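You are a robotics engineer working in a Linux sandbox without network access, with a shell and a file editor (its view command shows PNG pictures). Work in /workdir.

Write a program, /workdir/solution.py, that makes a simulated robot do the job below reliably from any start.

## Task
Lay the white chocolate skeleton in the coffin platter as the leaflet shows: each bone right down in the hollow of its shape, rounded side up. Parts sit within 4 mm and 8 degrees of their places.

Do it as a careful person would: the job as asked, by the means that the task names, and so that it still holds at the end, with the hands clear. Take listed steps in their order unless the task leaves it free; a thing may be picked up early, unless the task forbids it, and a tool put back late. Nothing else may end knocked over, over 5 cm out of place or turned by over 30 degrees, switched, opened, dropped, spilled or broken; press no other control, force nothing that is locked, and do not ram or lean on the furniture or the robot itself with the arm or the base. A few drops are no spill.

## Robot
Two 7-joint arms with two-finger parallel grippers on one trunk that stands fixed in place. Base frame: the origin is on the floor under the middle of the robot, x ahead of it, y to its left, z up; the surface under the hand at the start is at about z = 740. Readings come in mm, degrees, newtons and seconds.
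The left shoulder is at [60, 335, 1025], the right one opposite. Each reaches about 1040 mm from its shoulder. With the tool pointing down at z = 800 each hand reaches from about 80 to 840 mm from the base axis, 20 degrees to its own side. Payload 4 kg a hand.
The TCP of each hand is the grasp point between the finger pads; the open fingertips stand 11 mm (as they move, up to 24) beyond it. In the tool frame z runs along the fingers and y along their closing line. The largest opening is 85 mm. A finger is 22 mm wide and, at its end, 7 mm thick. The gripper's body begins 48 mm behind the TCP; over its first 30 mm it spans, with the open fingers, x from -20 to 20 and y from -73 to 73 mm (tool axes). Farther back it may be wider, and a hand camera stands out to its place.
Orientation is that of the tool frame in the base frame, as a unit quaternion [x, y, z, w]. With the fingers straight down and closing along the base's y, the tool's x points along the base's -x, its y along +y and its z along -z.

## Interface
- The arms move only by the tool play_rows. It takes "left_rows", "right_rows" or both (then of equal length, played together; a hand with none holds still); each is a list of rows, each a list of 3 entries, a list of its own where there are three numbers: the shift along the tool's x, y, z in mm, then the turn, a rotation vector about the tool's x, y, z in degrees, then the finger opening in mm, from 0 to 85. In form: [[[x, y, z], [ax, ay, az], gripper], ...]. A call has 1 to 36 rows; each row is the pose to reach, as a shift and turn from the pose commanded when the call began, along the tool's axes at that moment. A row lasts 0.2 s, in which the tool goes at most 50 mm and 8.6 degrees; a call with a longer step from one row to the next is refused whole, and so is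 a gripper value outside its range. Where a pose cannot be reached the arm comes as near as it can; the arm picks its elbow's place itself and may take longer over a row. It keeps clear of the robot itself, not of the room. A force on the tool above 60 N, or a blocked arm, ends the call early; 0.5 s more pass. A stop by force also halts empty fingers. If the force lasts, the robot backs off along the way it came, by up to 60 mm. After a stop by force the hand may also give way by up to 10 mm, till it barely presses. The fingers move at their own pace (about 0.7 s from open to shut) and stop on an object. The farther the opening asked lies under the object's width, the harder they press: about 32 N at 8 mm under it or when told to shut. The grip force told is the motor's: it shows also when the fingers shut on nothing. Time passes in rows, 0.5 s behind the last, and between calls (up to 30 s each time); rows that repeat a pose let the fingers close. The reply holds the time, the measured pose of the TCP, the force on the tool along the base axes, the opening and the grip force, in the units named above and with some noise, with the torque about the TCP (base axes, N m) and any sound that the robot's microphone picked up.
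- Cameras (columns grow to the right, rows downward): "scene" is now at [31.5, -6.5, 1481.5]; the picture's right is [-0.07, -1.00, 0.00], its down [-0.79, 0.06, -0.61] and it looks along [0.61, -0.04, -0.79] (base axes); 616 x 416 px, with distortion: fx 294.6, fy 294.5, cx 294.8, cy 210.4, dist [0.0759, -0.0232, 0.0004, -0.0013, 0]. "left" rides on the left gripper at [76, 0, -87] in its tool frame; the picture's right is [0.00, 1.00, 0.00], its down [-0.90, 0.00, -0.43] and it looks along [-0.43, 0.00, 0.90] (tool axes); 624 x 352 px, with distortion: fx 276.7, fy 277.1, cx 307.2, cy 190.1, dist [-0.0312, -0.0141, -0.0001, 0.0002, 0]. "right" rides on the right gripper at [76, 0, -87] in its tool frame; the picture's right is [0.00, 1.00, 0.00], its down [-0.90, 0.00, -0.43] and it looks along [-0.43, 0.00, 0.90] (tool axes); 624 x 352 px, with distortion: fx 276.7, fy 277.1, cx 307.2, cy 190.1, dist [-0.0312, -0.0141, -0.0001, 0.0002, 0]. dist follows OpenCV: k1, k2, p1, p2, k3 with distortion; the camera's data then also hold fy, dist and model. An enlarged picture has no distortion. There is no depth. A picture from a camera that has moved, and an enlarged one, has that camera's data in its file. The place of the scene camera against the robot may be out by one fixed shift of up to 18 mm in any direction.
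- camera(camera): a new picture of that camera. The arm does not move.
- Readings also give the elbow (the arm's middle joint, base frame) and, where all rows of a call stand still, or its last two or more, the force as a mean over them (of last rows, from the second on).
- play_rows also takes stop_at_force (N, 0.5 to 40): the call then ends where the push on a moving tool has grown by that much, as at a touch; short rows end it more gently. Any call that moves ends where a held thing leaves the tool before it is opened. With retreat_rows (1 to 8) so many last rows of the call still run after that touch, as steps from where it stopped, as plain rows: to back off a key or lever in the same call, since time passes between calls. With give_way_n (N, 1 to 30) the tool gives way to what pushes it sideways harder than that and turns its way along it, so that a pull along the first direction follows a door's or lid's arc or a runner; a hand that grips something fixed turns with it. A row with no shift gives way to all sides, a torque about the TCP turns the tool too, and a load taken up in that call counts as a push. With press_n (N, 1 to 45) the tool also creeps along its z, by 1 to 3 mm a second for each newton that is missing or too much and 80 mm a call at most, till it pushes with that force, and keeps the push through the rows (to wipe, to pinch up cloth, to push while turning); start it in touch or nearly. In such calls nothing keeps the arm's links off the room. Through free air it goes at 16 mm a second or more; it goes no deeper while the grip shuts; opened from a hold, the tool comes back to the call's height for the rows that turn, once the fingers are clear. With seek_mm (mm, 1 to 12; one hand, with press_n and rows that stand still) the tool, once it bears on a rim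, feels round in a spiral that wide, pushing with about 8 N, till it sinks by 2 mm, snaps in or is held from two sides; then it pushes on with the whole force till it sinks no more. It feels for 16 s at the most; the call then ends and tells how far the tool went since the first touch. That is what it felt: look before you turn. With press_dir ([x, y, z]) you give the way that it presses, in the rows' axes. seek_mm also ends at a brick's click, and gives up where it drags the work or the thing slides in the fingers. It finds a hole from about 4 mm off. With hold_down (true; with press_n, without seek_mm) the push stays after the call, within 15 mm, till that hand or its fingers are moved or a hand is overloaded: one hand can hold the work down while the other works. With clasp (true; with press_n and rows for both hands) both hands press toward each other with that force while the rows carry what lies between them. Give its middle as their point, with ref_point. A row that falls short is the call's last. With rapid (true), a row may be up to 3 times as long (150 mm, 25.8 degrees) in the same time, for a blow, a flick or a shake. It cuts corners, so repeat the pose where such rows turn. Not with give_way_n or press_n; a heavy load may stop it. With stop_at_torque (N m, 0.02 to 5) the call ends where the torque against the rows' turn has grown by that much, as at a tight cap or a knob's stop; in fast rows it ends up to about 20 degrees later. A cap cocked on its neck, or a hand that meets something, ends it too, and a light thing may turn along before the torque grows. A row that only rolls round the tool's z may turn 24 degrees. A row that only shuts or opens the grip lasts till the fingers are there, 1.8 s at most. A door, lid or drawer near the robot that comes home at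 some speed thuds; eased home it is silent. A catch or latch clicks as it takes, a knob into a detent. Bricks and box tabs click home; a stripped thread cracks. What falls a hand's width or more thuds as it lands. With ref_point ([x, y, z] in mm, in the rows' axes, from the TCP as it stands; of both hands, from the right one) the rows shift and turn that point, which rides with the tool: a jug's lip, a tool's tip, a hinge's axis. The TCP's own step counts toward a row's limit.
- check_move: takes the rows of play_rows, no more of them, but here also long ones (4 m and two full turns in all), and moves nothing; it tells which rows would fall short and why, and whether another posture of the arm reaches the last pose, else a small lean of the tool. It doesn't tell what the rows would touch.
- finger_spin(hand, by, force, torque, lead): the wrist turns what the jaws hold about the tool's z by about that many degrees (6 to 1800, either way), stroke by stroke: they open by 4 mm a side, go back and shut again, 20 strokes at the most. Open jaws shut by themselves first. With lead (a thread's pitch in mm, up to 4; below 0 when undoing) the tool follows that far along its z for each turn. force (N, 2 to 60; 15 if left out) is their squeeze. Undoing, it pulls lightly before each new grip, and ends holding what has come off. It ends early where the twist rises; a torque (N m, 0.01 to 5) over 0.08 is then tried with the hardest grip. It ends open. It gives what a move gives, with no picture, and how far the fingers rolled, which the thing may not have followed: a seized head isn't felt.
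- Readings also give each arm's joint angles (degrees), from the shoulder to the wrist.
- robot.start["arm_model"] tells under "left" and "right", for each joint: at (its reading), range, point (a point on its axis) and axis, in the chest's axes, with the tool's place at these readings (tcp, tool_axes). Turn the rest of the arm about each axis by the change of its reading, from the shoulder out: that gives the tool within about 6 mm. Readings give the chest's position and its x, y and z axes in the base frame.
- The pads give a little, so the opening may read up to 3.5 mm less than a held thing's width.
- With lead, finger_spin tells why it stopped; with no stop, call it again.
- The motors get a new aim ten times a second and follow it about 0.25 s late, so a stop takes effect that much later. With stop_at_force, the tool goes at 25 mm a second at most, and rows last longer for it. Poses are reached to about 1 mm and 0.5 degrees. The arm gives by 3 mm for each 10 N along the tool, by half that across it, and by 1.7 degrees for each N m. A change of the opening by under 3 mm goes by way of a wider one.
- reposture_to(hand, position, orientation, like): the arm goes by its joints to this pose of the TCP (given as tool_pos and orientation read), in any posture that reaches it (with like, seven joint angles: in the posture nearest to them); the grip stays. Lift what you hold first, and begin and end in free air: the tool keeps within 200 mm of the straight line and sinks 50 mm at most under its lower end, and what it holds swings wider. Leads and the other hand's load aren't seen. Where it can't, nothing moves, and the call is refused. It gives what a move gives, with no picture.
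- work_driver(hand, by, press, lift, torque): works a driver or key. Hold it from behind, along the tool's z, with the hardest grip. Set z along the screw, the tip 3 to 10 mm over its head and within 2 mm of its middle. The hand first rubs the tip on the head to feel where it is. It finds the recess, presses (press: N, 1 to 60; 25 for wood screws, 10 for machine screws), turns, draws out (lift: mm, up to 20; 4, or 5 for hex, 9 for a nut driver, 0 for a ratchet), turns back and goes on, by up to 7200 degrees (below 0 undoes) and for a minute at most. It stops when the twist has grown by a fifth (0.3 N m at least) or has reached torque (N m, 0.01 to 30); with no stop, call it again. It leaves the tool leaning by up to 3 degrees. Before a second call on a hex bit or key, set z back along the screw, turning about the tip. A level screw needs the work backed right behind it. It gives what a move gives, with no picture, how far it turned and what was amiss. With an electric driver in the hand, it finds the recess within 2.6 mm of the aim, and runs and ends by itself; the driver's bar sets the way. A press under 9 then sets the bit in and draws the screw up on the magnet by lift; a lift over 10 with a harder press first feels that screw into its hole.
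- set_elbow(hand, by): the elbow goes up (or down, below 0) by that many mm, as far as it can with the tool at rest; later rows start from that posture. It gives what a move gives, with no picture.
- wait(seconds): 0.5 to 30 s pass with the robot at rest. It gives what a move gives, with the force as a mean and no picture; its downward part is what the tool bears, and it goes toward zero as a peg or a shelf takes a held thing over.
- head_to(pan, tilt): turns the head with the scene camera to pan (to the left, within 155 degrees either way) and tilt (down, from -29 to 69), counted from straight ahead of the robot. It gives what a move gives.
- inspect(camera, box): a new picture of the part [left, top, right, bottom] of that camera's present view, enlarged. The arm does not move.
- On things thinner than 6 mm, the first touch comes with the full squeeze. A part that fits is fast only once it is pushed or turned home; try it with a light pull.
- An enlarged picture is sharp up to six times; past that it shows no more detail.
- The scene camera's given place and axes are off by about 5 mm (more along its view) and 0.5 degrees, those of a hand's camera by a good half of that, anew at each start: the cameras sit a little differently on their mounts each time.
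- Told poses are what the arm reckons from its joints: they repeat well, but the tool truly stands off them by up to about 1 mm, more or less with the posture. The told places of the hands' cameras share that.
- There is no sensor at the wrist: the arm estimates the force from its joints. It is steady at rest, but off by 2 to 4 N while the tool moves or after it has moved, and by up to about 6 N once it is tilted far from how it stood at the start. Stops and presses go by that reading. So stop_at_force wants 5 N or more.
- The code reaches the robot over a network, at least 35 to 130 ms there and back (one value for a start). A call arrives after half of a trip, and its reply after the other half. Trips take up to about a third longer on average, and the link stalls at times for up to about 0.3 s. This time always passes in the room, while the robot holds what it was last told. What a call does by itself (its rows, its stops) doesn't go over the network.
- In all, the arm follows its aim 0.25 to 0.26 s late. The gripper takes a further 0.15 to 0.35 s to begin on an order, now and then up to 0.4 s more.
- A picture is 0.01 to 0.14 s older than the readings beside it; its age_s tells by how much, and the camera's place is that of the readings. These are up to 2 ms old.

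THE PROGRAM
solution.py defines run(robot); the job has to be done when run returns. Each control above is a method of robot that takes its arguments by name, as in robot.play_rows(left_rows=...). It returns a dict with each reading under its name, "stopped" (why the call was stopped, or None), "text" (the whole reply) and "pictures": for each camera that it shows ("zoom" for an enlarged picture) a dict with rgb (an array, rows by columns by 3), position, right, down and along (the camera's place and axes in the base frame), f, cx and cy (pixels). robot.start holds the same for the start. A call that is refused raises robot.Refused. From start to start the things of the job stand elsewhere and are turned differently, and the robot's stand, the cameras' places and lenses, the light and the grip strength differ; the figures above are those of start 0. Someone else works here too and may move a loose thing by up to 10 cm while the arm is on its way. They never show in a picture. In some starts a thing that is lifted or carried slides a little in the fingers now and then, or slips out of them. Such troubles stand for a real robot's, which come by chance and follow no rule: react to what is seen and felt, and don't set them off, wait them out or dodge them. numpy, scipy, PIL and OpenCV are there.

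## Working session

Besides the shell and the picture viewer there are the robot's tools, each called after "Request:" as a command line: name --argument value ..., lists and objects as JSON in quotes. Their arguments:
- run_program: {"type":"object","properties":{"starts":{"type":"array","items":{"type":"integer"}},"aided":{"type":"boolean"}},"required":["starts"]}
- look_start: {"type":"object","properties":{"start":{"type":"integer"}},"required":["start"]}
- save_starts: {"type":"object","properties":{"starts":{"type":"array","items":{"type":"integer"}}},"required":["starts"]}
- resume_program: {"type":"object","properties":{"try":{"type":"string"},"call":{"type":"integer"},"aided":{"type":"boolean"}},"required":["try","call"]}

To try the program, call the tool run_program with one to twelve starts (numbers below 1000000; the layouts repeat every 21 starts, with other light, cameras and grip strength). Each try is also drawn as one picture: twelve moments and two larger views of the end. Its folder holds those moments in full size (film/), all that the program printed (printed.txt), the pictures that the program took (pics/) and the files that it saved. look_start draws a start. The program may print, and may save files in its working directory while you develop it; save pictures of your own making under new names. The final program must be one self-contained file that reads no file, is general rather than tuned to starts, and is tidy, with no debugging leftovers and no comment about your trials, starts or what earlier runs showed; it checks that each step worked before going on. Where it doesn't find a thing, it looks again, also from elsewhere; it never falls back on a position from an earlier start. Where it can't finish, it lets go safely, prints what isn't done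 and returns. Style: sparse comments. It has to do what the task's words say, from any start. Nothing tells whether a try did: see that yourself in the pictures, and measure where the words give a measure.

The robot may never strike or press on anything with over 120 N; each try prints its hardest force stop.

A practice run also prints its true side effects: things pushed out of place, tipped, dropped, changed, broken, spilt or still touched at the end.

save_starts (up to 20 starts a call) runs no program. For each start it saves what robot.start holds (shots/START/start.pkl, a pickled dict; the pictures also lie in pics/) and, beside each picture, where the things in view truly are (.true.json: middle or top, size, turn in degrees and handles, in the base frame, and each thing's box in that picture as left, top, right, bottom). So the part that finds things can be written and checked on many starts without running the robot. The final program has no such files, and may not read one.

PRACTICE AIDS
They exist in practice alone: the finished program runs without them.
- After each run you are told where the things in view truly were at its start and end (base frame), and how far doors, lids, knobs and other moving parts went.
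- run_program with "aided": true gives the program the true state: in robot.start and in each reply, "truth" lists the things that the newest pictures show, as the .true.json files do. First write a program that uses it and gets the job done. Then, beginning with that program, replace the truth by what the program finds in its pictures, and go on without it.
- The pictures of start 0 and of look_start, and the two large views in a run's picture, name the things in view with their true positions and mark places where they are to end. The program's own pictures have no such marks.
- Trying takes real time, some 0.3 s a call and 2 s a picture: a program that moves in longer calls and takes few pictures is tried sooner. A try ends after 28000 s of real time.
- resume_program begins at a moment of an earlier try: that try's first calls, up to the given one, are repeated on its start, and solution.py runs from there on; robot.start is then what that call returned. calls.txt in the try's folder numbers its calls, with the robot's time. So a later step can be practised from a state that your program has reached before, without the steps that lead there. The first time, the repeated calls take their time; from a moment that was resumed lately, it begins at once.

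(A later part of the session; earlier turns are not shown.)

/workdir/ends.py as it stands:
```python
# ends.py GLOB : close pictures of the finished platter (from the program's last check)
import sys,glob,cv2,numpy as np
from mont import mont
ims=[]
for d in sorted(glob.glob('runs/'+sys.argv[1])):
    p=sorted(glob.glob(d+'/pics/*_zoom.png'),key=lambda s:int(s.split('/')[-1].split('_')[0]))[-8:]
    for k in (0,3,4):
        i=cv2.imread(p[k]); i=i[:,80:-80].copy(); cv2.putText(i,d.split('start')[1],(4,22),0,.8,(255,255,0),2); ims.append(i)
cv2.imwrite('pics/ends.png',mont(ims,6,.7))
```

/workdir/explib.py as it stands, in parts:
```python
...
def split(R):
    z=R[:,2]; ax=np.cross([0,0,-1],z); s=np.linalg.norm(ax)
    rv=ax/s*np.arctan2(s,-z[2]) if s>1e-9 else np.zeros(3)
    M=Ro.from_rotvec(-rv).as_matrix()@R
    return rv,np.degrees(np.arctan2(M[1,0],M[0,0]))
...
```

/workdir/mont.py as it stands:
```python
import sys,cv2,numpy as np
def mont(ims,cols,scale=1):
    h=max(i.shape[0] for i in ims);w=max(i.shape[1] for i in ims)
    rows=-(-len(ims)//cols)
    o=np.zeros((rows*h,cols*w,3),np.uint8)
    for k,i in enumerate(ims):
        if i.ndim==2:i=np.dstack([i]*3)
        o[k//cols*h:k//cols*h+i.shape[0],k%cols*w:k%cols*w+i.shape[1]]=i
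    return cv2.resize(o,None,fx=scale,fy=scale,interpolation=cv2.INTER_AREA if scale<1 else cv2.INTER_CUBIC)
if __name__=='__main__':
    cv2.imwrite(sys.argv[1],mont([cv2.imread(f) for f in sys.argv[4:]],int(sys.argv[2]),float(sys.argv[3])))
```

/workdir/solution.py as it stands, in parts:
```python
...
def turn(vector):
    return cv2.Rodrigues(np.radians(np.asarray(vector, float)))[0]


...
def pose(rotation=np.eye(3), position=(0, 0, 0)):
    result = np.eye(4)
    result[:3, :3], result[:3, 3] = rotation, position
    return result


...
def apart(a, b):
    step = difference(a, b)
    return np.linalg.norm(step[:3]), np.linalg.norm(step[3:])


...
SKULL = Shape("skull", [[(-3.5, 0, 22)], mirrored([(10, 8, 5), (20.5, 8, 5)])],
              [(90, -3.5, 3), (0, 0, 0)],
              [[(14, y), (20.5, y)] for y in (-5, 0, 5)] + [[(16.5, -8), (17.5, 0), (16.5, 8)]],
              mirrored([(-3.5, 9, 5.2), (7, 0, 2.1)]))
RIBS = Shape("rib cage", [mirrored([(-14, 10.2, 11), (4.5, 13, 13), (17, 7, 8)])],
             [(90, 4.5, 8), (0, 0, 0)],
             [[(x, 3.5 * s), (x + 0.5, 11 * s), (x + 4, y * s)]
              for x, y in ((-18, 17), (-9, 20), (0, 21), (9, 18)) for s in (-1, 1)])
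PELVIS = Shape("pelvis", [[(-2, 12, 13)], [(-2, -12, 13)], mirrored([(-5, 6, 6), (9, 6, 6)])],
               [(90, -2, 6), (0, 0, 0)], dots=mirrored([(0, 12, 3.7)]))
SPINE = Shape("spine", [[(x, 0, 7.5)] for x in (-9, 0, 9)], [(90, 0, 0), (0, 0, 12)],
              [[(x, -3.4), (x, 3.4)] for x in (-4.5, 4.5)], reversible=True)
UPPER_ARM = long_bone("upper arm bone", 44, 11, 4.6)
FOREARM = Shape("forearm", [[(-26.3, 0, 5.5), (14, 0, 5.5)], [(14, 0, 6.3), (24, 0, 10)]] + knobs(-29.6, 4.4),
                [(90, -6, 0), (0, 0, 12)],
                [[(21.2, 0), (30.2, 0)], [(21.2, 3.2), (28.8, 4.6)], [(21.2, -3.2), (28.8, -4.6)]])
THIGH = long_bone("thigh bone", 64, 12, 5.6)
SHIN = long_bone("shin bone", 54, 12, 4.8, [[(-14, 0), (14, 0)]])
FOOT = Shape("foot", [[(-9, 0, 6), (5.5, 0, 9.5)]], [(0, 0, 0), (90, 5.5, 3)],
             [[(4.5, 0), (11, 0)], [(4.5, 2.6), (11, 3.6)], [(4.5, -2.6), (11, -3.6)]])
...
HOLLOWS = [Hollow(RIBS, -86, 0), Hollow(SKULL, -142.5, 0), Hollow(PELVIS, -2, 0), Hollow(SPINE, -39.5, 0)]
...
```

Request:
run_program --starts '[1013,2113,3169,4211,5268,6317,7351,8406,9452,10515,21009,42003]' --aided false

```text
start 1013: the program ran to its end; ended at 950 s after 720 calls; force stops 0; side effects: none; picture: runs/017_start1013/film.png
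truly, at the start (base frame, mm): coffin platter middle [700.0, 6.0, 759.0], turned -90.0 degrees; chocolate skull middle [515.0, -60.0, 755.0], turned 173.0 degrees; chocolate rib cage middle [875.0, 271.0, 757.0], turned 26.0 degrees; chocolate spine middle [853.0, -14.0, 760.0], turned -127.0 degrees; chocolate pelvis middle [499.0, 126.0, 748.0], turned -7.0 degrees; chocolate upper arm bone middle [561.0, 113.0, 760.0], turned 21.0 degrees; chocolate upper arm bone middle [774.0, -376.0, 760.0], turned -134.0 degrees; chocolate forearm middle [535.0, 47.0, 760.0], turned 14.0 degrees; chocolate forearm middle [738.0, 431.0, 748.0], turned -4.0 degrees; chocolate thigh bone middle [889.0, -258.0, 748.0], turned -84.0 degrees; chocolate thigh bone middle [688.0, 237.0, 760.0], turned -45.0 degrees; chocolate shin bone middle [786.0, 305.0, 760.0], turned -50.0 degrees; chocolate shin bone middle [637.0, -303.0, 760.0], turned 29.0 degrees; chocolate foot middle [664.0, 409.0, 754.0], turned 119.0 degrees; chocolate foot middle [730.0, -400.0, 748.0], turned -163.0 degrees; bone board middle [700.0, 8.0, 746.0], turned -90.0 degrees
truly, at the end (base frame, mm): coffin platter middle [700.0, 6.0, 759.0], turned -90.0 degrees; chocolate skull middle [700.0, 149.0, 768.0], turned -89.0 degrees; chocolate rib cage middle [700.0, 92.0, 768.0], turned -90.0 degrees; chocolate spine middle [700.0, 46.0, 768.0], turned 90.0 degrees; chocolate pelvis middle [700.0, 8.0, 768.0], turned -90.0 degrees; chocolate upper arm bone middle [647.0, 90.0, 768.0], turned -90.0 degrees; chocolate upper arm bone middle [753.0, 91.0, 768.0], turned -90.0 degrees; chocolate forearm middle [646.0, 29.0, 768.0], turned -90.0 degrees; chocolate forearm middle [755.0, 28.0, 768.0], turned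 -90.0 degrees; chocolate thigh bone middle [719.0, -45.0, 768.0], turned 90.0 degrees; chocolate thigh bone middle [681.0, -46.0, 768.0], turned 90.0 degrees; chocolate shin bone middle [719.0, -110.0, 768.0], turned -90.0 degrees; chocolate shin bone middle [681.0, -109.0, 768.0], turned -90.0 degrees; chocolate foot middle [678.0, -152.0, 768.0], turned 180.0 degrees; chocolate foot middle [722.0, -153.0, 768.0], turned 1.0 degrees
The skeleton is laid in the platter.

start 2113: the program ran to its end; ended at 978 s after 760 calls; force stops 0; side effects: none; picture: runs/017_start2113/film.png
truly, at the start (base frame, mm): coffin platter middle [700.0, -94.0, 759.0], turned -90.0 degrees; chocolate skull middle [562.0, -265.0, 760.0], turned 11.0 degrees; chocolate rib cage middle [836.0, -2.0, 760.0], turned 95.0 degrees; chocolate spine middle [709.0, -499.0, 747.0], turned 138.0 degrees; chocolate pelvis middle [633.0, 290.0, 760.0], turned -176.0 degrees; chocolate upper arm bone middle [502.0, 139.0, 748.0], turned -83.0 degrees; chocolate upper arm bone middle [873.0, -380.0, 757.0], turned 39.0 degrees; chocolate forearm middle [496.0, -112.0, 748.0], turned 111.0 degrees; chocolate forearm middle [537.0, 207.0, 760.0], turned 54.0 degrees; chocolate thigh bone middle [783.0, -331.0, 760.0], turned 38.0 degrees; chocolate thigh bone middle [664.0, 140.0, 760.0], turned -99.0 degrees; chocolate shin bone middle [788.0, 320.0, 748.0], turned 36.0 degrees; chocolate shin bone middle [646.0, -363.0, 760.0], turned -165.0 degrees; chocolate foot middle [749.0, 159.0, 760.0], turned 98.0 degrees; chocolate foot middle [851.0, -319.0, 760.0], turned 172.0 degrees
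truly, at the end (base frame, mm): coffin platter middle [700.0, -94.0, 759.0], turned -90.0 degrees; chocolate skull middle [699.0, 50.0, 768.0], turned -90.0 degrees; chocolate rib cage middle [700.0, -8.0, 768.0], turned -90.0 degrees; chocolate spine middle [700.0, -53.0, 768.0], turned -90.0 degrees; chocolate pelvis middle [700.0, -91.0, 768.0], turned -90.0 degrees; chocolate upper arm bone middle [646.0, -10.0, 768.0], turned 90.0 degrees; chocolate upper arm bone middle [753.0, -9.0, 768.0], turned 90.0 degrees; chocolate forearm middle [645.0, -71.0, 768.0], turned -90.0 degrees; chocolate forearm middle [755.0, -72.0, 768.0], turned -90.0 degrees; chocolate thigh bone middle [680.0, -145.0, 768.0], turned 90.0 degrees; chocolate thigh bone middle [719.0, -145.0, 768.0], turned -90.0 degrees; chocolate shin bone middle [681.0, -210.0, 768.0], turned 90.0 degrees; chocolate shin bone middle [718.0, -210.0, 768.0], turned 90.0 degrees; chocolate foot middle [676.0, -253.0, 768.0], turned 180.0 degrees; chocolate foot middle [722.0, -253.0, 768.0], turned 0.0 degrees
The skeleton is laid in the platter.

start 3169: the program ran to its end; ended at 938 s after 708 calls; force stops 0; side effects: none; picture: runs/017_start3169/film.png
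truly, at the start (base frame, mm): coffin platter middle [650.0, -44.0, 759.0], turned -90.0 degrees; chocolate skull middle [735.0, -451.0, 754.0], turned -13.0 degrees; chocolate rib cage middle [542.0, 202.0, 760.0], turned 17.0 degrees; chocolate spine middle [476.0, -375.0, 755.0], turned -2.0 degrees; chocolate pelvis middle [526.0, 348.0, 760.0], turned 139.0 degrees; chocolate upper arm bone middle [451.0, 136.0, 748.0], turned 110.0 degrees; chocolate upper arm bone middle [836.0, -350.0, 748.0], turned -50.0 degrees; chocolate forearm middle [586.0, -344.0, 760.0], turned 11.0 degrees; chocolate forearm middle [460.0, 196.0, 755.0], turned 24.0 degrees; chocolate thigh bone middle [776.0, -283.0, 760.0], turned 160.0 degrees; chocolate thigh bone middle [614.0, 190.0, 760.0], turned -99.0 degrees; chocolate shin bone middle [745.0, 283.0, 760.0], turned 169.0 degrees; chocolate shin bone middle [575.0, -414.0, 760.0], turned 154.0 degrees; chocolate foot middle [473.0, 42.0, 748.0], turned -98.0 degrees; chocolate foot middle [654.0, -457.0, 748.0], turned 76.0 degrees; bone board middle [650.0, -42.0, 746.0], turned -90.0 degrees
truly, at the end (base frame, mm): coffin platter middle [650.0, -44.0, 759.0], turned -90.0 degrees; chocolate skull middle [650.0, 99.0, 768.0], turned -90.0 degrees; chocolate rib cage middle [650.0, 43.0, 768.0], turned -90.0 degrees; chocolate spine middle [650.0, -4.0, 768.0], turned -90.0 degrees; chocolate pelvis middle [650.0, -42.0, 768.0], turned -90.0 degrees; chocolate upper arm bone middle [598.0, 40.0, 768.0], turned -89.0 degrees; chocolate upper arm bone middle [703.0, 40.0, 768.0], turned -90.0 degrees; chocolate forearm middle [705.0, -21.0, 768.0], turned -90.0 degrees; chocolate forearm middle [595.0, -22.0, 768.0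], turned -90.0 degrees; chocolate thigh bone middle [669.0, -95.0, 768.0], turned -90.0 degrees; chocolate thigh bone middle [631.0, -95.0, 768.0], turned -90.0 degrees; chocolate shin bone middle [631.0, -159.0, 768.0], turned 90.0 degrees; chocolate shin bone middle [669.0, -160.0, 768.0], turned -90.0 degrees; chocolate foot middle [672.0, -203.0, 768.0], turned 1.0 degrees; chocolate foot middle [628.0, -203.0, 768.0], turned -180.0 degrees
Looking again: the thigh bone is not where it was
The skeleton is laid in the platter.

start 4211: the program ran to its end; ended at 754 s after 571 calls; force stops 0; side effects: none; picture: runs/017_start4211/film.png
truly, at the start (base frame, mm): coffin platter middle [650.0, -44.0, 759.0], turned -90.0 degrees; chocolate skull middle [666.0, -403.0, 760.0], turned 136.0 degrees; chocolate rib cage middle [474.0, 237.0, 757.0], turned 47.0 degrees; chocolate spine middle [805.0, -135.0, 760.0], turned 55.0 degrees; chocolate pelvis middle [709.0, 380.0, 748.0], turned -103.0 degrees; chocolate upper arm bone middle [450.0, 125.0, 748.0], turned -88.0 degrees; chocolate upper arm bone middle [771.0, -442.0, 756.0], turned -103.0 degrees; chocolate forearm middle [487.0, -206.0, 760.0], turned -150.0 degrees; chocolate forearm middle [526.0, 90.0, 760.0], turned -80.0 degrees; chocolate thigh bone middle [793.0, -336.0, 760.0], turned -45.0 degrees; chocolate thigh bone middle [644.0, 192.0, 760.0], turned 64.0 degrees; chocolate shin bone middle [743.0, 222.0, 760.0], turned 38.0 degrees; chocolate shin bone middle [591.0, -414.0, 760.0], turned -15.0 degrees; chocolate foot middle [577.0, 327.0, 760.0], turned 59.0 degrees; chocolate foot middle [444.0, -292.0, 748.0], turned -174.0 degrees; bone board middle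 [650.0, -42.0, 746.0], turned -90.0 degrees
truly, at the end (base frame, mm): coffin platter middle [650.0, -44.0, 759.0], turned -90.0 degrees; chocolate skull middle [650.0, 99.0, 768.0], turned -90.0 degrees; chocolate rib cage middle [650.0, 43.0, 768.0], turned -90.0 degrees; chocolate spine middle [650.0, -4.0, 768.0], turned 90.0 degrees; chocolate pelvis middle [650.0, -41.0, 768.0], turned -90.0 degrees; chocolate upper arm bone middle [597.0, 39.0, 768.0], turned 90.0 degrees; chocolate upper arm bone middle [704.0, 41.0, 768.0], turned 90.0 degrees; chocolate forearm middle [595.0, -22.0, 768.0], turned -90.0 degrees; chocolate forearm middle [705.0, -21.0, 768.0], turned -90.0 degrees; chocolate thigh bone middle [669.0, -95.0, 768.0], turned 90.0 degrees; chocolate thigh bone middle [630.0, -94.0, 768.0], turned -90.0 degrees; chocolate shin bone middle [631.0, -160.0, 768.0], turned -90.0 degrees; chocolate shin bone middle [668.0, -160.0, 768.0], turned 90.0 degrees; chocolate foot middle [628.0, -203.0, 768.0], turned -179.0 degrees; chocolate foot middle [672.0, -202.0, 768.0], turned 2.0 degrees
The skeleton is laid in the platter.

start 5268: the program ran to its end; ended at 902 s after 707 calls; force stops 0; side effects: none; picture: runs/017_start5268/film.png
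truly, at the start (base frame, mm): coffin platter middle [614.0, -151.0, 759.0], turned -173.0 degrees; chocolate skull middle [491.0, -371.0, 760.0], turned -22.0 degrees; chocolate rib cage middle [486.0, 55.0, 760.0], turned -106.0 degrees; chocolate spine middle [731.0, -499.0, 760.0], turned 55.0 degrees; chocolate pelvis middle [616.0, 195.0, 760.0], turned 138.0 degrees; chocolate upper arm bone middle [506.0, -8.0, 760.0], turned -23.0 degrees; chocolate upper arm bone middle [786.0, -540.0, 756.0], turned 137.0 degrees; chocolate forearm middle [603.0, -323.0, 760.0], turned 2.0 degrees; chocolate forearm middle [535.0, 216.0, 760.0], turned 179.0 degrees; chocolate thigh bone middle [834.0, -433.0, 755.0], turned -139.0 degrees; chocolate thigh bone middle [657.0, 89.0, 760.0], turned -164.0 degrees; chocolate shin bone middle [726.0, 168.0, 760.0], turned 149.0 degrees; chocolate shin bone middle [585.0, -548.0, 748.0], turned -12.0 degrees; chocolate foot middle [799.0, 201.0, 760.0], turned 106.0 degrees; chocolate foot middle [658.0, -573.0, 748.0], turned 157.0 degrees; bone board middle [650.0, -142.0, 746.0], turned -90.0 degrees
truly, at the end (base frame, mm): coffin platter middle [614.0, -151.0, 759.0], turned -173.0 degrees; chocolate skull middle [756.0, -134.0, 768.0], turned -173.0 degrees; chocolate rib cage middle [700.0, -140.0, 768.0], turned -173.0 degrees; chocolate spine middle [653.0, -147.0, 768.0], turned -173.0 degrees; chocolate pelvis middle [616.0, -151.0, 768.0], turned -174.0 degrees; chocolate upper arm bone middle [704.0, -193.0, 768.0], turned 7.0 degrees; chocolate upper arm bone middle [691.0, -88.0, 768.0], turned 7.0 degrees; chocolate forearm middle [642.0, -203.0, 768.0], turned -174.0 degrees; chocolate forearm middle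 [628.0, -94.0, 768.0], turned -173.0 degrees; chocolate thigh bone middle [566.0, -175.0, 768.0], turned 7.0 degrees; chocolate thigh bone middle [560.0, -138.0, 768.0], turned -173.0 degrees; chocolate shin bone middle [496.0, -146.0, 768.0], turned 7.0 degrees; chocolate shin bone middle [501.0, -183.0, 768.0], turned -173.0 degrees; chocolate foot middle [454.0, -148.0, 768.0], turned 97.0 degrees; chocolate foot middle [459.0, -193.0, 768.0], turned -82.0 degrees
Looking again: stopped in row 10 (right hand): the held thing left the tool; the commanded pose is now the measured one
Looking again: stopped in row 9 (right hand): the held thing left the tool; the commanded pose is now the measured one
The skeleton is laid in the platter.

start 6317: the program ran to its end; ended at 848 s after 667 calls; force stops 0; side effects: none; picture: runs/017_start6317/film.png
truly, at the start (base frame, mm): coffin platter middle [603.0, -100.0, 759.0], turned -14.0 degrees; chocolate skull middle [609.0, -446.0, 760.0], turned 93.0 degrees; chocolate rib cage middle [611.0, 167.0, 760.0], turned -82.0 degrees; chocolate spine middle [832.0, -497.0, 747.0], turned -99.0 degrees; chocolate pelvis middle [805.0, 263.0, 755.0], turned 35.0 degrees; chocolate upper arm bone middle [526.0, 85.0, 760.0], turned -14.0 degrees; chocolate upper arm bone middle [680.0, -525.0, 760.0], turned 173.0 degrees; chocolate forearm middle [580.0, -289.0, 760.0], turned 23.0 degrees; chocolate forearm middle [512.0, 199.0, 760.0], turned 108.0 degrees; chocolate thigh bone middle [783.0, -412.0, 760.0], turned 105.0 degrees; chocolate thigh bone middle [612.0, 60.0, 760.0], turned 174.0 degrees; chocolate shin bone middle [851.0, 126.0, 748.0], turned 50.0 degrees; chocolate shin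 bone middle [476.0, -507.0, 757.0], turned 40.0 degrees; chocolate foot middle [687.0, 274.0, 748.0], turned 4.0 degrees; chocolate foot middle [486.0, -435.0, 760.0], turned -58.0 degrees; bone board middle [650.0, -142.0, 746.0], turned -90.0 degrees
truly, at the end (base frame, mm): coffin platter middle [603.0, -100.0, 759.0], turned -14.0 degrees; chocolate skull middle [464.0, -65.0, 768.0], turned -14.0 degrees; chocolate rib cage middle [519.0, -79.0, 768.0], turned -14.0 degrees; chocolate spine middle [565.0, -91.0, 768.0], turned 166.0 degrees; chocolate pelvis middle [602.0, -100.0, 768.0], turned -14.0 degrees; chocolate upper arm bone middle [534.0, -29.0, 768.0], turned 166.0 degrees; chocolate upper arm bone middle [509.0, -130.0, 768.0], turned 165.0 degrees; chocolate forearm middle [568.0, -149.0, 768.0], turned -14.0 degrees; chocolate forearm middle [595.0, -42.0, 768.0], turned -14.0 degrees; chocolate thigh bone middle [647.0, -131.0, 768.0], turned -14.0 degrees; chocolate thigh bone middle [657.0, -94.0, 768.0], turned -14.0 degrees; chocolate shin bone middle [711.0, -147.0, 768.0], turned -14.0 degrees; chocolate shin bone middle [721.0, -111.0, 768.0], turned 165.0 degrees; chocolate foot middle [762.0, -118.0, 768.0], turned 76.0 degrees; chocolate foot middle [751.0, -161.0, 768.0], turned -104.0 degrees
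Looking again: the spine has moved
The skeleton is laid in the platter.

start 7351: the program ran to its end; ended at 659 s after 525 calls; force stops 0; side effects: none; picture: runs/017_start7351/film.png
truly, at the start (base frame, mm): coffin platter middle [616.0, -40.0, 759.0], turned -169.0 degrees; chocolate skull middle [529.0, -206.0, 760.0], turned -11.0 degrees; chocolate rib cage middle [704.0, 161.0, 760.0], turned -57.0 degrees; chocolate spine middle [521.0, -383.0, 760.0], turned 93.0 degrees; chocolate pelvis middle [788.0, 154.0, 760.0], turned 37.0 degrees; chocolate upper arm bone middle [505.0, 123.0, 760.0], turned 77.0 degrees; chocolate upper arm bone middle [791.0, -344.0, 760.0], turned 156.0 degrees; chocolate forearm middle [622.0, -248.0, 760.0], turned 3.0 degrees; chocolate forearm middle [472.0, 283.0, 755.0], turned -116.0 degrees; chocolate thigh bone middle [774.0, -282.0, 760.0], turned -28.0 degrees; chocolate thigh bone middle [632.0, 231.0, 760.0], turned 110.0 degrees; chocolate shin bone middle [767.0, 313.0, 760.0], turned 54.0 degrees; chocolate shin bone middle [552.0, -328.0, 760.0], turned 33.0 degrees; chocolate foot middle [763.0, 222.0, 760.0], turned 92.0 degrees; chocolate foot middle [679.0, -298.0, 760.0], turned 150.0 degrees; bone board middle [650.0, -42.0, 746.0], turned -90.0 degrees
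truly, at the end (base frame, mm): coffin platter middle [616.0, -40.0, 759.0], turned -169.0 degrees; chocolate skull middle [756.0, -14.0, 768.0], turned -170.0 degrees; chocolate rib cage middle [701.0, -25.0, 768.0], turned -169.0 degrees; chocolate spine middle [654.0, -33.0, 768.0], turned 10.0 degrees; chocolate pelvis middle [618.0, -40.0, 768.0], turned -170.0 degrees; chocolate upper arm bone middle [708.0, -77.0, 768.0], turned 11.0 degrees; chocolate upper arm bone middle [689.0, 27.0, 768.0], turned -170.0 degrees; chocolate forearm middle [648.0, -91.0, 768.0], turned -169.0 degrees; chocolate forearm middle [627.0, 17.0, 768.0], turned -168.0 degrees; chocolate thigh bone middle [570.0, -68.0, 768.0], turned 11.0 degrees; chocolate thigh bone middle [563.0, -31.0, 768.0], turned -169.0 degrees; chocolate shin bone middle [498.0, -44.0, 768.0], turned 11.0 degrees; chocolate shin bone middle [505.0, -80.0, 768.0], turned 11.0 degrees; chocolate foot middle [455.0, -48.0, 768.0], turned 101.0 degrees; chocolate foot middle [464.0, -92.0, 768.0], turned -79.0 degrees
The skeleton is laid in the platter.

start 8406: the program ran to its end; ended at 904 s after 662 calls; force stops 0; side effects: none; picture: runs/017_start8406/film.png
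truly, at the start (base frame, mm): coffin platter middle [626.0, -41.0, 759.0], turned 89.0 degrees; chocolate skull middle [564.0, -466.0, 748.0], turned -75.0 degrees; chocolate rib cage middle [524.0, 358.0, 756.0], turned -160.0 degrees; chocolate spine middle [442.0, -255.0, 748.0], turned 133.0 degrees; chocolate pelvis middle [843.0, 204.0, 748.0], turned 92.0 degrees; chocolate upper arm bone middle [511.0, 175.0, 760.0], turned -32.0 degrees; chocolate upper arm bone middle [798.0, -378.0, 760.0], turned -166.0 degrees; chocolate forearm middle [697.0, -454.0, 755.0], turned 80.0 degrees; chocolate forearm middle [517.0, 274.0, 760.0], turned -79.0 degrees; chocolate thigh bone middle [758.0, -274.0, 760.0], turned -69.0 degrees; chocolate thigh bone middle [614.0, 190.0, 760.0], turned -99.0 degrees; chocolate shin bone middle [704.0, 380.0, 748.0], turned -176.0 degrees; chocolate shin bone middle [535.0, -331.0, 760.0], turned -34.0 degrees; chocolate foot middle [616.0, 377.0, 748.0], turned -154.0 degrees; chocolate foot middle [847.0, -301.0, 748.0], turned 45.0 degrees; bone board middle [650.0, -42.0, 746.0], turned -90.0 degrees
truly, at the end (base frame, mm): coffin platter middle [626.0, -41.0, 759.0], turned 89.0 degrees; chocolate skull middle [624.0, -184.0, 768.0], turned 89.0 degrees; chocolate rib cage middle [624.0, -127.0, 768.0], turned 89.0 degrees; chocolate spine middle [626.0, -80.0, 768.0], turned -91.0 degrees; chocolate pelvis middle [627.0, -43.0, 768.0], turned 89.0 degrees; chocolate upper arm bone middle [678.0, -126.0, 768.0], turned 89.0 degrees; chocolate upper arm bone middle [572.0, -125.0, 768.0], turned -91.0 degrees; chocolate forearm middle [571.0, -62.0, 768.0], turned 89.0 degrees; chocolate forearm middle [681.0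, -64.0, 768.0], turned 88.0 degrees; chocolate thigh bone middle [609.0, 11.0, 768.0], turned -91.0 degrees; chocolate thigh bone middle [647.0, 10.0, 768.0], turned 89.0 degrees; chocolate shin bone middle [647.0, 75.0, 768.0], turned -91.0 degrees; chocolate shin bone middle [609.0, 75.0, 768.0], turned 89.0 degrees; chocolate foot middle [652.0, 118.0, 768.0], turned 0.0 degrees; chocolate foot middle [607.0, 118.0, 768.0], turned 179.0 degrees
The skeleton is laid in the platter.

start 9452: the program ran to its end; ended at 698 s after 536 calls; force stops 0; side effects: none; picture: runs/017_start9452/film.png
truly, at the start (base frame, mm): coffin platter middle [650.0, -44.0, 759.0], turned -90.0 degrees; chocolate skull middle [502.0, -397.0, 760.0], turned -56.0 degrees; chocolate rib cage middle [675.0, 227.0, 760.0], turned -103.0 degrees; chocolate spine middle [594.0, -343.0, 760.0], turned 111.0 degrees; chocolate pelvis middle [791.0, 272.0, 760.0], turned -59.0 degrees; chocolate upper arm bone middle [540.0, 199.0, 760.0], turned 45.0 degrees; chocolate upper arm bone middle [754.0, -418.0, 760.0], turned -54.0 degrees; chocolate forearm middle [472.0, -103.0, 756.0], turned 167.0 degrees; chocolate forearm middle [605.0, 352.0, 759.0], turned 94.0 degrees; chocolate thigh bone middle [745.0, -316.0, 760.0], turned 117.0 degrees; chocolate thigh bone middle [614.0, 190.0, 760.0], turned -99.0 degrees; chocolate shin bone middle [852.0, 215.0, 748.0], turned 16.0 degrees; chocolate shin bone middle [584.0, -445.0, 748.0], turned -5.0 degrees; chocolate foot middle [522.0, 333.0, 760.0], turned -136.0 degrees; chocolate foot middle [463.0, -52.0, 748.0], turned 99.0 degrees; bone board middle [650.0, -42.0, 746.0], turned -90.0 degrees
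truly, at the end (base frame, mm): coffin platter middle [650.0, -44.0, 759.0], turned -90.0 degrees; chocolate skull middle [651.0, 98.0, 768.0], turned -90.0 degrees; chocolate rib cage middle [650.0, 43.0, 768.0], turned -90.0 degrees; chocolate spine middle [649.0, -5.0, 768.0], turned 90.0 degrees; chocolate pelvis middle [650.0, -42.0, 768.0], turned -90.0 degrees; chocolate upper arm bone middle [597.0, 40.0, 768.0], turned -90.0 degrees; chocolate upper arm bone middle [703.0, 40.0, 768.0], turned 90.0 degrees; chocolate forearm middle [595.0, -23.0, 768.0], turned -89.0 degrees; chocolate forearm middle [704.0, -22.0, 768.0], turned -90.0 degrees; chocolate thigh bone middle [669.0, -95.0, 768.0], turned 90.0 degrees; chocolate thigh bone middle [631.0, -95.0, 768.0], turned 91.0 degrees; chocolate shin bone middle [631.0, -160.0, 768.0], turned -90.0 degrees; chocolate shin bone middle [669.0, -160.0, 768.0], turned -90.0 degrees; chocolate foot middle [628.0, -203.0, 768.0], turned -179.0 degrees; chocolate foot middle [674.0, -203.0, 768.0], turned 1.0 degrees
The skeleton is laid in the platter.

start 10515: the program ran to its end; ended at 807 s after 630 calls; force stops 0; side effects: none; picture: runs/017_start10515/film.png
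truly, at the start (base frame, mm): coffin platter middle [700.0, 56.0, 759.0], turned -90.0 degrees; chocolate skull middle [697.0, -310.0, 760.0], turned -38.0 degrees; chocolate rib cage middle [864.0, 374.0, 760.0], turned 131.0 degrees; chocolate spine middle [550.0, -64.0, 760.0], turned -48.0 degrees; chocolate pelvis middle [693.0, 475.0, 748.0], turned -100.0 degrees; chocolate upper arm bone middle [527.0, 270.0, 757.0], turned -160.0 degrees; chocolate upper arm bone middle [864.0, -287.0, 760.0], turned 103.0 degrees; chocolate forearm middle [511.0, -240.0, 749.0], turned -94.0 degrees; chocolate forearm middle [588.0, 372.0, 760.0], turned 20.0 degrees; chocolate thigh bone middle [796.0, -248.0, 760.0], turned -148.0 degrees; chocolate thigh bone middle [664.0, 290.0, 760.0], turned -99.0 degrees; chocolate shin bone middle [727.0, 414.0, 760.0], turned 96.0 degrees; chocolate shin bone middle [620.0, -267.0, 760.0], turned -69.0 degrees; chocolate foot middle [520.0, 357.0, 748.0], turned 56.0 degrees; chocolate foot middle [577.0, -353.0, 748.0], turned -135.0 degrees; bone board middle [700.0, 58.0, 746.0], turned -90.0 degrees
truly, at the end (base frame, mm): coffin platter middle [700.0, 56.0, 759.0], turned -90.0 degrees; chocolate skull middle [700.0, 198.0, 768.0], turned -90.0 degrees; chocolate rib cage middle [700.0, 142.0, 768.0], turned -89.0 degrees; chocolate spine middle [700.0, 96.0, 768.0], turned -90.0 degrees; chocolate pelvis middle [700.0, 58.0, 768.0], turned -89.0 degrees; chocolate upper arm bone middle [647.0, 139.0, 768.0], turned 90.0 degrees; chocolate upper arm bone middle [753.0, 140.0, 768.0], turned 90.0 degrees; chocolate forearm middle [646.0, 77.0, 768.0], turned -90.0 degrees; chocolate forearm middle [755.0, 78.0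, 768.0], turned -89.0 degrees; chocolate thigh bone middle [719.0, 5.0, 768.0], turned -90.0 degrees; chocolate thigh bone middle [681.0, 5.0, 768.0], turned 90.0 degrees; chocolate shin bone middle [719.0, -59.0, 768.0], turned -91.0 degrees; chocolate shin bone middle [681.0, -61.0, 768.0], turned 90.0 degrees; chocolate foot middle [676.0, -103.0, 768.0], turned -180.0 degrees; chocolate foot middle [723.0, -103.0, 768.0], turned 1.0 degrees
Looking again: the thigh bone has moved
The skeleton is laid in the platter.

start 21009: the program ran to its end; ended at 1180 s after 882 calls; force stops 0; side effects: none; picture: runs/017_start21009/film.png
truly, at the start (base frame, mm): coffin platter middle [700.0, -44.0, 759.0], turned -90.0 degrees; chocolate skull middle [645.0, -393.0, 760.0], turned -90.0 degrees; chocolate rib cage middle [606.0, 262.0, 760.0], turned 166.0 degrees; chocolate spine middle [567.0, -388.0, 760.0], turned -62.0 degrees; chocolate pelvis middle [522.0, 200.0, 754.0], turned 180.0 degrees; chocolate upper arm bone middle [570.0, 65.0, 760.0], turned 176.0 degrees; chocolate upper arm bone middle [721.0, -447.0, 748.0], turned -21.0 degrees; chocolate forearm middle [526.0, -180.0, 757.0], turned 54.0 degrees; chocolate forearm middle [519.0, 272.0, 756.0], turned -15.0 degrees; chocolate thigh bone middle [808.0, -274.0, 760.0], turned -69.0 degrees; chocolate thigh bone middle [664.0, 190.0, 760.0], turned -99.0 degrees; chocolate shin bone middle [734.0, 323.0, 760.0], turned 33.0 degrees; chocolate shin bone middle [567.0, -441.0, 748.0], turned 0.0 degrees; chocolate foot middle [726.0, 270.0, 760.0], turned -163.0 degrees; chocolate foot middle [838.0, -337.0, 760.0], turned -94.0 degrees; bone board middle [700.0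, -42.0, 746.0], turned -90.0 degrees
truly, at the end (base frame, mm): coffin platter middle [700.0, -44.0, 759.0], turned -90.0 degrees; chocolate skull middle [700.0, 99.0, 768.0], turned -90.0 degrees; chocolate rib cage middle [699.0, 41.0, 768.0], turned -90.0 degrees; chocolate spine middle [700.0, -4.0, 768.0], turned 90.0 degrees; chocolate pelvis middle [700.0, -42.0, 768.0], turned -90.0 degrees; chocolate upper arm bone middle [647.0, 39.0, 768.0], turned -90.0 degrees; chocolate upper arm bone middle [753.0, 41.0, 768.0], turned -90.0 degrees; chocolate forearm middle [755.0, -21.0, 768.0], turned -90.0 degrees; chocolate forearm middle [645.0, -23.0, 768.0], turned -90.0 degrees; chocolate thigh bone middle [681.0, -95.0, 768.0], turned -91.0 degrees; chocolate thigh bone middle [719.0, -95.0, 768.0], turned -90.0 degrees; chocolate shin bone middle [681.0, -160.0, 768.0], turned 90.0 degrees; chocolate shin bone middle [719.0, -161.0, 768.0], turned 90.0 degrees; chocolate foot middle [678.0, -203.0, 768.0], turned -179.0 degrees; chocolate foot middle [723.0, -203.0, 768.0], turned 0.0 degrees
Looking again: the thigh bone has moved
Looking again: stopped in row 10 (right hand): the held thing left the tool; the commanded pose is now the measured one
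Looking again: stopped in row 30 (right hand): the held thing left the tool; the commanded pose is now the measured one
Looking again: the foot did not come up
The skeleton is laid in the platter.

start 42003: the program ran to its end; ended at 747 s after 573 calls; force stops 0; side effects: none; picture: runs/017_start42003/film.png
truly, at the start (base frame, mm): coffin platter middle [700.0, 6.0, 759.0], turned -90.0 degrees; chocolate skull middle [659.0, -410.0, 748.0], turned 70.0 degrees; chocolate rib cage middle [628.0, 377.0, 760.0], turned -124.0 degrees; chocolate spine middle [671.0, -341.0, 760.0], turned -116.0 degrees; chocolate pelvis middle [522.0, 330.0, 754.0], turned 154.0 degrees; chocolate upper arm bone middle [592.0, 253.0, 760.0], turned -176.0 degrees; chocolate upper arm bone middle [856.0, -360.0, 760.0], turned -51.0 degrees; chocolate forearm middle [549.0, 23.0, 760.0], turned 103.0 degrees; chocolate forearm middle [551.0, 146.0, 760.0], turned 28.0 degrees; chocolate thigh bone middle [775.0, -286.0, 760.0], turned -78.0 degrees; chocolate thigh bone middle [664.0, 240.0, 760.0], turned -99.0 degrees; chocolate shin bone middle [863.0, 359.0, 760.0], turned 157.0 degrees; chocolate shin bone middle [587.0, -341.0, 760.0], turned 79.0 degrees; chocolate foot middle [728.0, 373.0, 760.0], turned -136.0 degrees; chocolate foot middle [828.0, -187.0, 760.0], turned -130.0 degrees; bone board middle [700.0, 8.0, 746.0], turned -90.0 degrees
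truly, at the end (base frame, mm): coffin platter middle [700.0, 6.0, 759.0], turned -90.0 degrees; chocolate skull middle [700.0, 149.0, 768.0], turned -90.0 degrees; chocolate rib cage middle [700.0, 92.0, 768.0], turned -90.0 degrees; chocolate spine middle [700.0, 45.0, 768.0], turned -90.0 degrees; chocolate pelvis middle [700.0, 8.0, 768.0], turned -90.0 degrees; chocolate upper arm bone middle [647.0, 89.0, 768.0], turned -90.0 degrees; chocolate upper arm bone middle [752.0, 90.0, 768.0], turned -90.0 degrees; chocolate forearm middle [755.0, 28.0, 768.0], turned -90.0 degrees; chocolate forearm middle [646.0, 28.0, 768.0], turned -90.0 degrees; chocolate thigh bone middle [718.0, -45.0, 768.0], turned 90.0 degrees; chocolate thigh bone middle [681.0, -46.0, 768.0], turned -90.0 degrees; chocolate shin bone middle [719.0, -110.0, 768.0], turned 90.0 degrees; chocolate shin bone middle [681.0, -111.0, 768.0], turned 90.0 degrees; chocolate foot middle [678.0, -152.0, 768.0], turned -180.0 degrees; chocolate foot middle [723.0, -153.0, 768.0], turned 0.0 degrees
Looking again: the rib cage has moved
The skeleton is laid in the platter.
```

```bash
cd /workdir; python3 - <<'E'
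from solution import *
S=[SKULL,RIBS,SPINE,PELVIS]+[s for s in (UPPER_ARM,FOREARM,THIGH,SHIN,FOOT) for _ in 'ab']
D={5268:"614 -151 -173 756 -134 -173 700 -140 -173 653 -147 -173 616 -151 -174 704 -193 7 691 -88 7 642 -203 -174 628 -94 -173 566 -175 7 560 -138 -173 496 -146 7 501 -183 -173 454 -148 97 459 -193 -82",
6317:"603 -100 -14 464 -65 -14 519 -79 -14 565 -91 166 602 -100 -14 534 -29 166 509 -130 165 568 -149 -14 595 -42 -14 647 -131 -14 657 -94 -14 711 -147 -14 721 -111 165 762 -118 76 751 -161 -104",
7351:"616 -40 -169 756 -14 -170 701 -25 -169 654 -33 10 618 -40 -170 708 -77 11 689 27 -170 648 -91 -169 627 17 -168 570 -68 11 563 -31 -169 498 -44 11 505 -80 11 455 -48 101 464 -92 -79",
8406:"626 -41 89 624 -184 89 624 -127 89 626 -80 -91 627 -43 89 678 -126 89 572 -125 -91 571 -62 89 681 -64 88 609 11 -91 647 10 89 647 75 -91 609 75 89 652 118 0 607 118 179",
2113:"700 -94 -90 699 50 -90 700 -8 -90 700 -53 -90 700 -91 -90 646 -10 90 753 -9 90 645 -71 -90 755 -72 -90 680 -145 90 719 -145 -90 681 -210 90 718 -210 90 676 -253 180 722 -253 0",
4211:"650 -44 -90 650 99 -90 650 43 -90 650 -4 90 650 -41 -90 597 39 90 704 41 90 595 -22 -90 705 -21 -90 669 -95 90 630 -94 -90 631 -160 -90 668 -160 90 628 -203 -179 672 -202 2"}
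for k,t in D.items():
    a=np.array(t.split(),float).reshape(-1,3); P=pose(turn(a[0,2]*Z),(*a[0,:2],766))
    e=[min((apart(pose(turn(r[2]*Z),(*r[:2],768)),P@h.seat@w) for h in HOLLOWS if h.shape is s for w in s.twins),key=sum) for s,r in zip(S,a[1:])]
    print(k,'worst mm, deg',np.max(e,0).round(1))
E
sed -n 60,61p runs/017_start21009/calls.txt | cut -c1-200; for d in runs/017*; do echo "$(basename $d) touch $(grep -c 'force on the tool' $d/calls.txt) slip $(grep -c 'left the tool' $d/calls.txt) thud $(grep -ci thud $d/calls.txt)"; done; python3 ends.py '017*'; cmp solution.py runs/017_start1013/solution.py && echo same file
```

```text
5268 worst mm, deg [1.2 1. ]
6317 worst mm, deg [1.6 1. ]
7351 worst mm, deg [1.5 1. ]
8406 worst mm, deg [1.3 1. ]
2113 worst mm, deg [1.8 0. ]
4211 worst mm, deg [1.4 2. ]
60 71.2 s play_rows
61 71.3 s inspect
017_start1013 touch 0 slip 0 thud 0
017_start10515 touch 0 slip 0 thud 0
017_start21009 touch 0 slip 0 thud 0
017_start2113 touch 0 slip 0 thud 0
017_start3169 touch 0 slip 0 thud 0
017_start42003 touch 0 slip 0 thud 0
017_start4211 touch 0 slip 0 thud 0
017_start5268 touch 0 slip 0 thud 0
017_start6317 touch 0 slip 0 thud 0
017_start7351 touch 0 slip 0 thud 0
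017_start8406 touch 0 slip 0 thud 0
017_start9452 touch 0 slip 0 thud 0
same file
```

View /workdir/pics/ends.png

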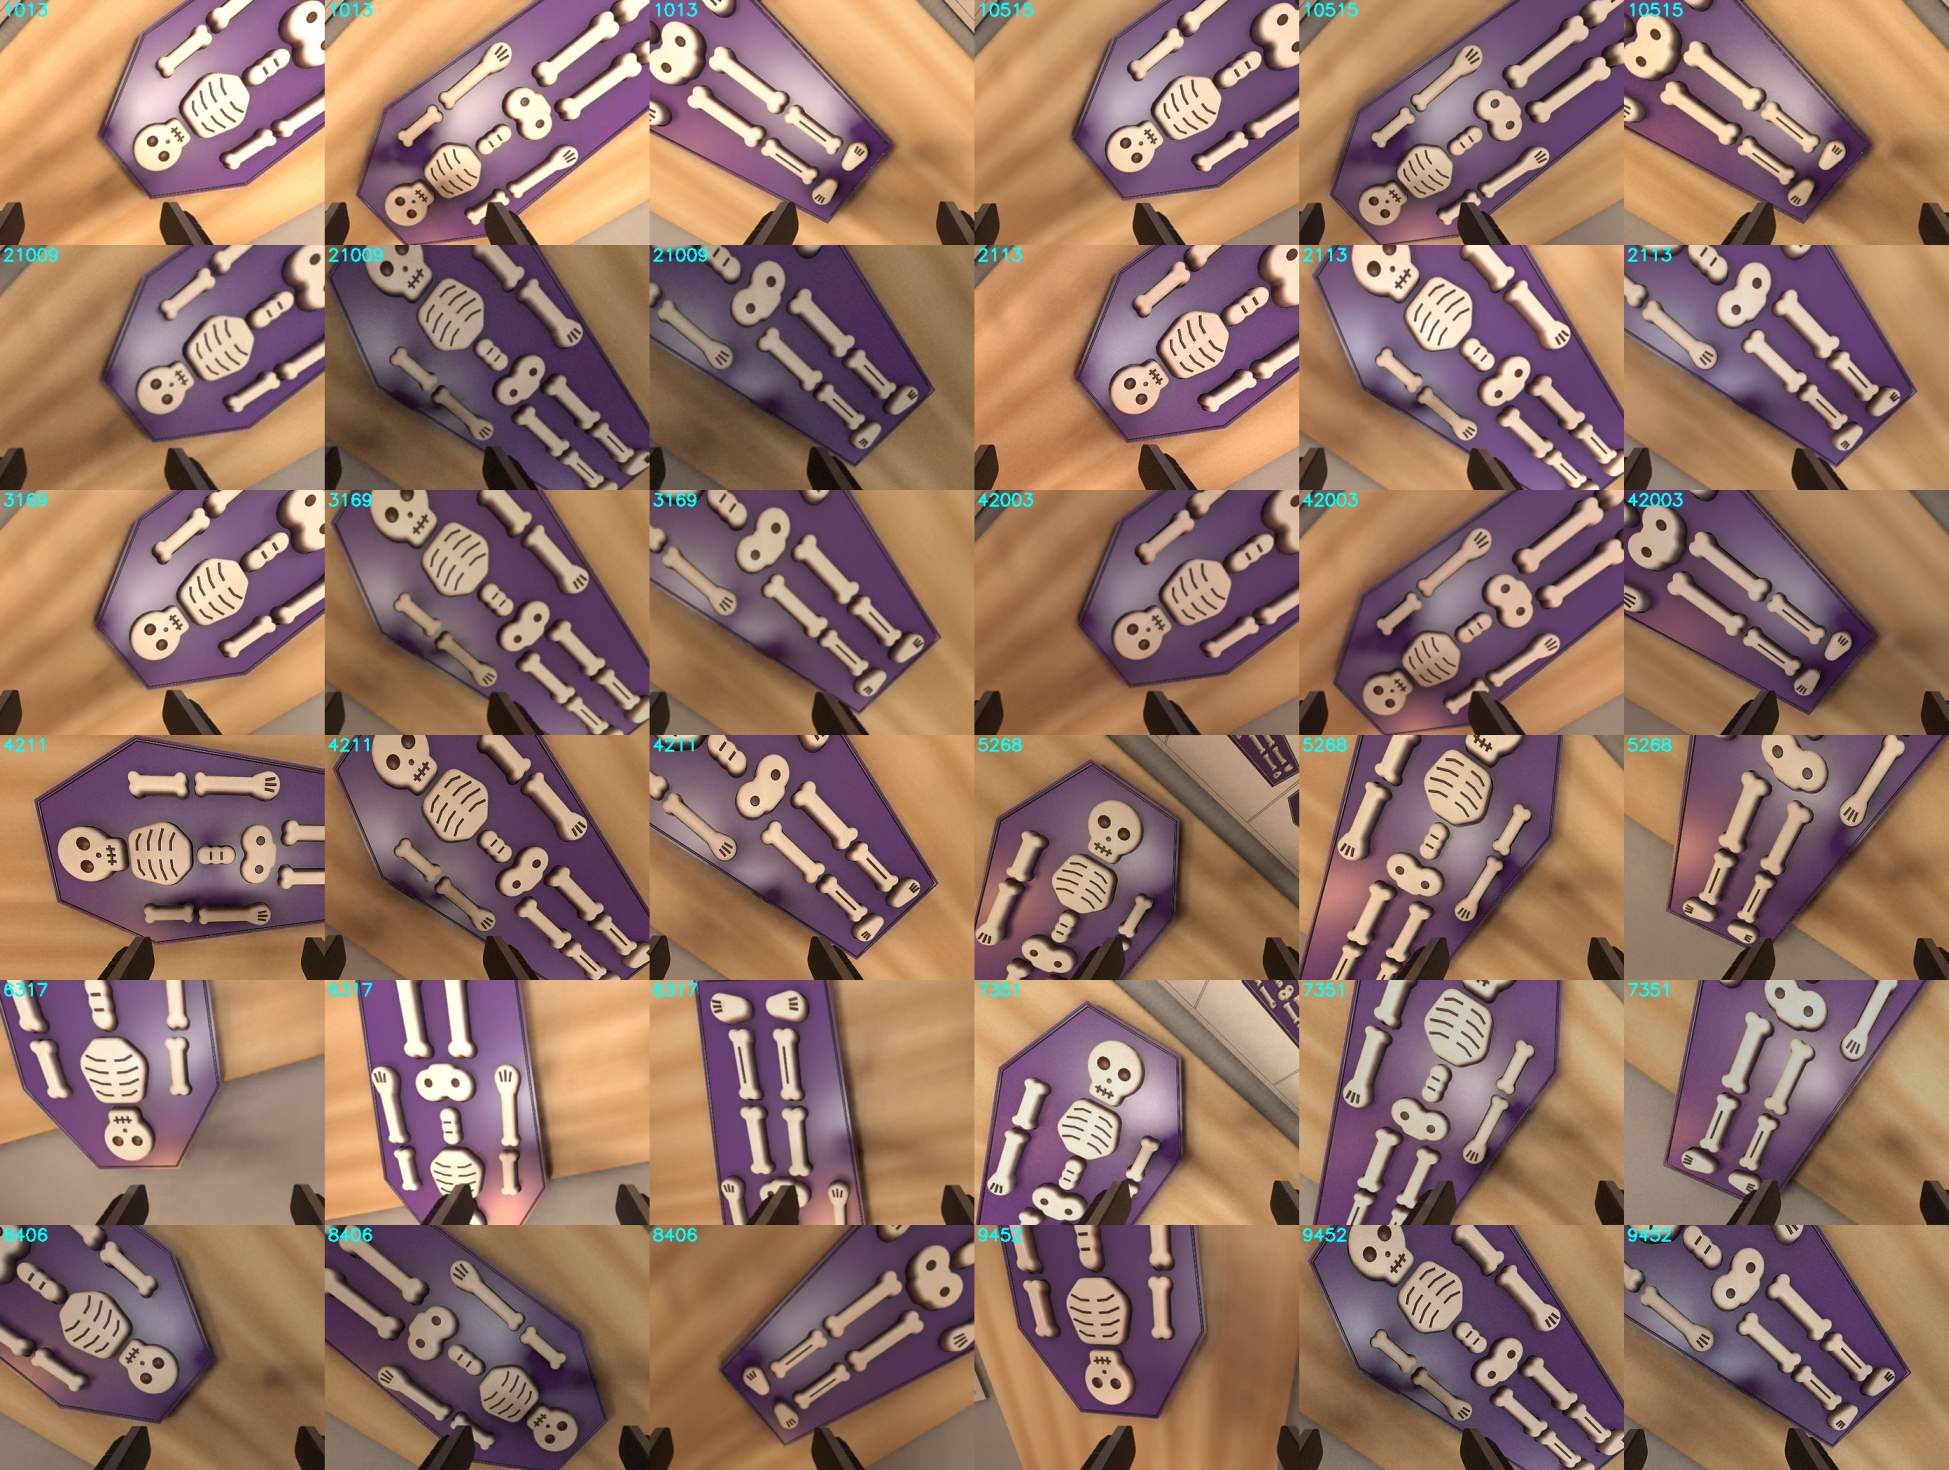

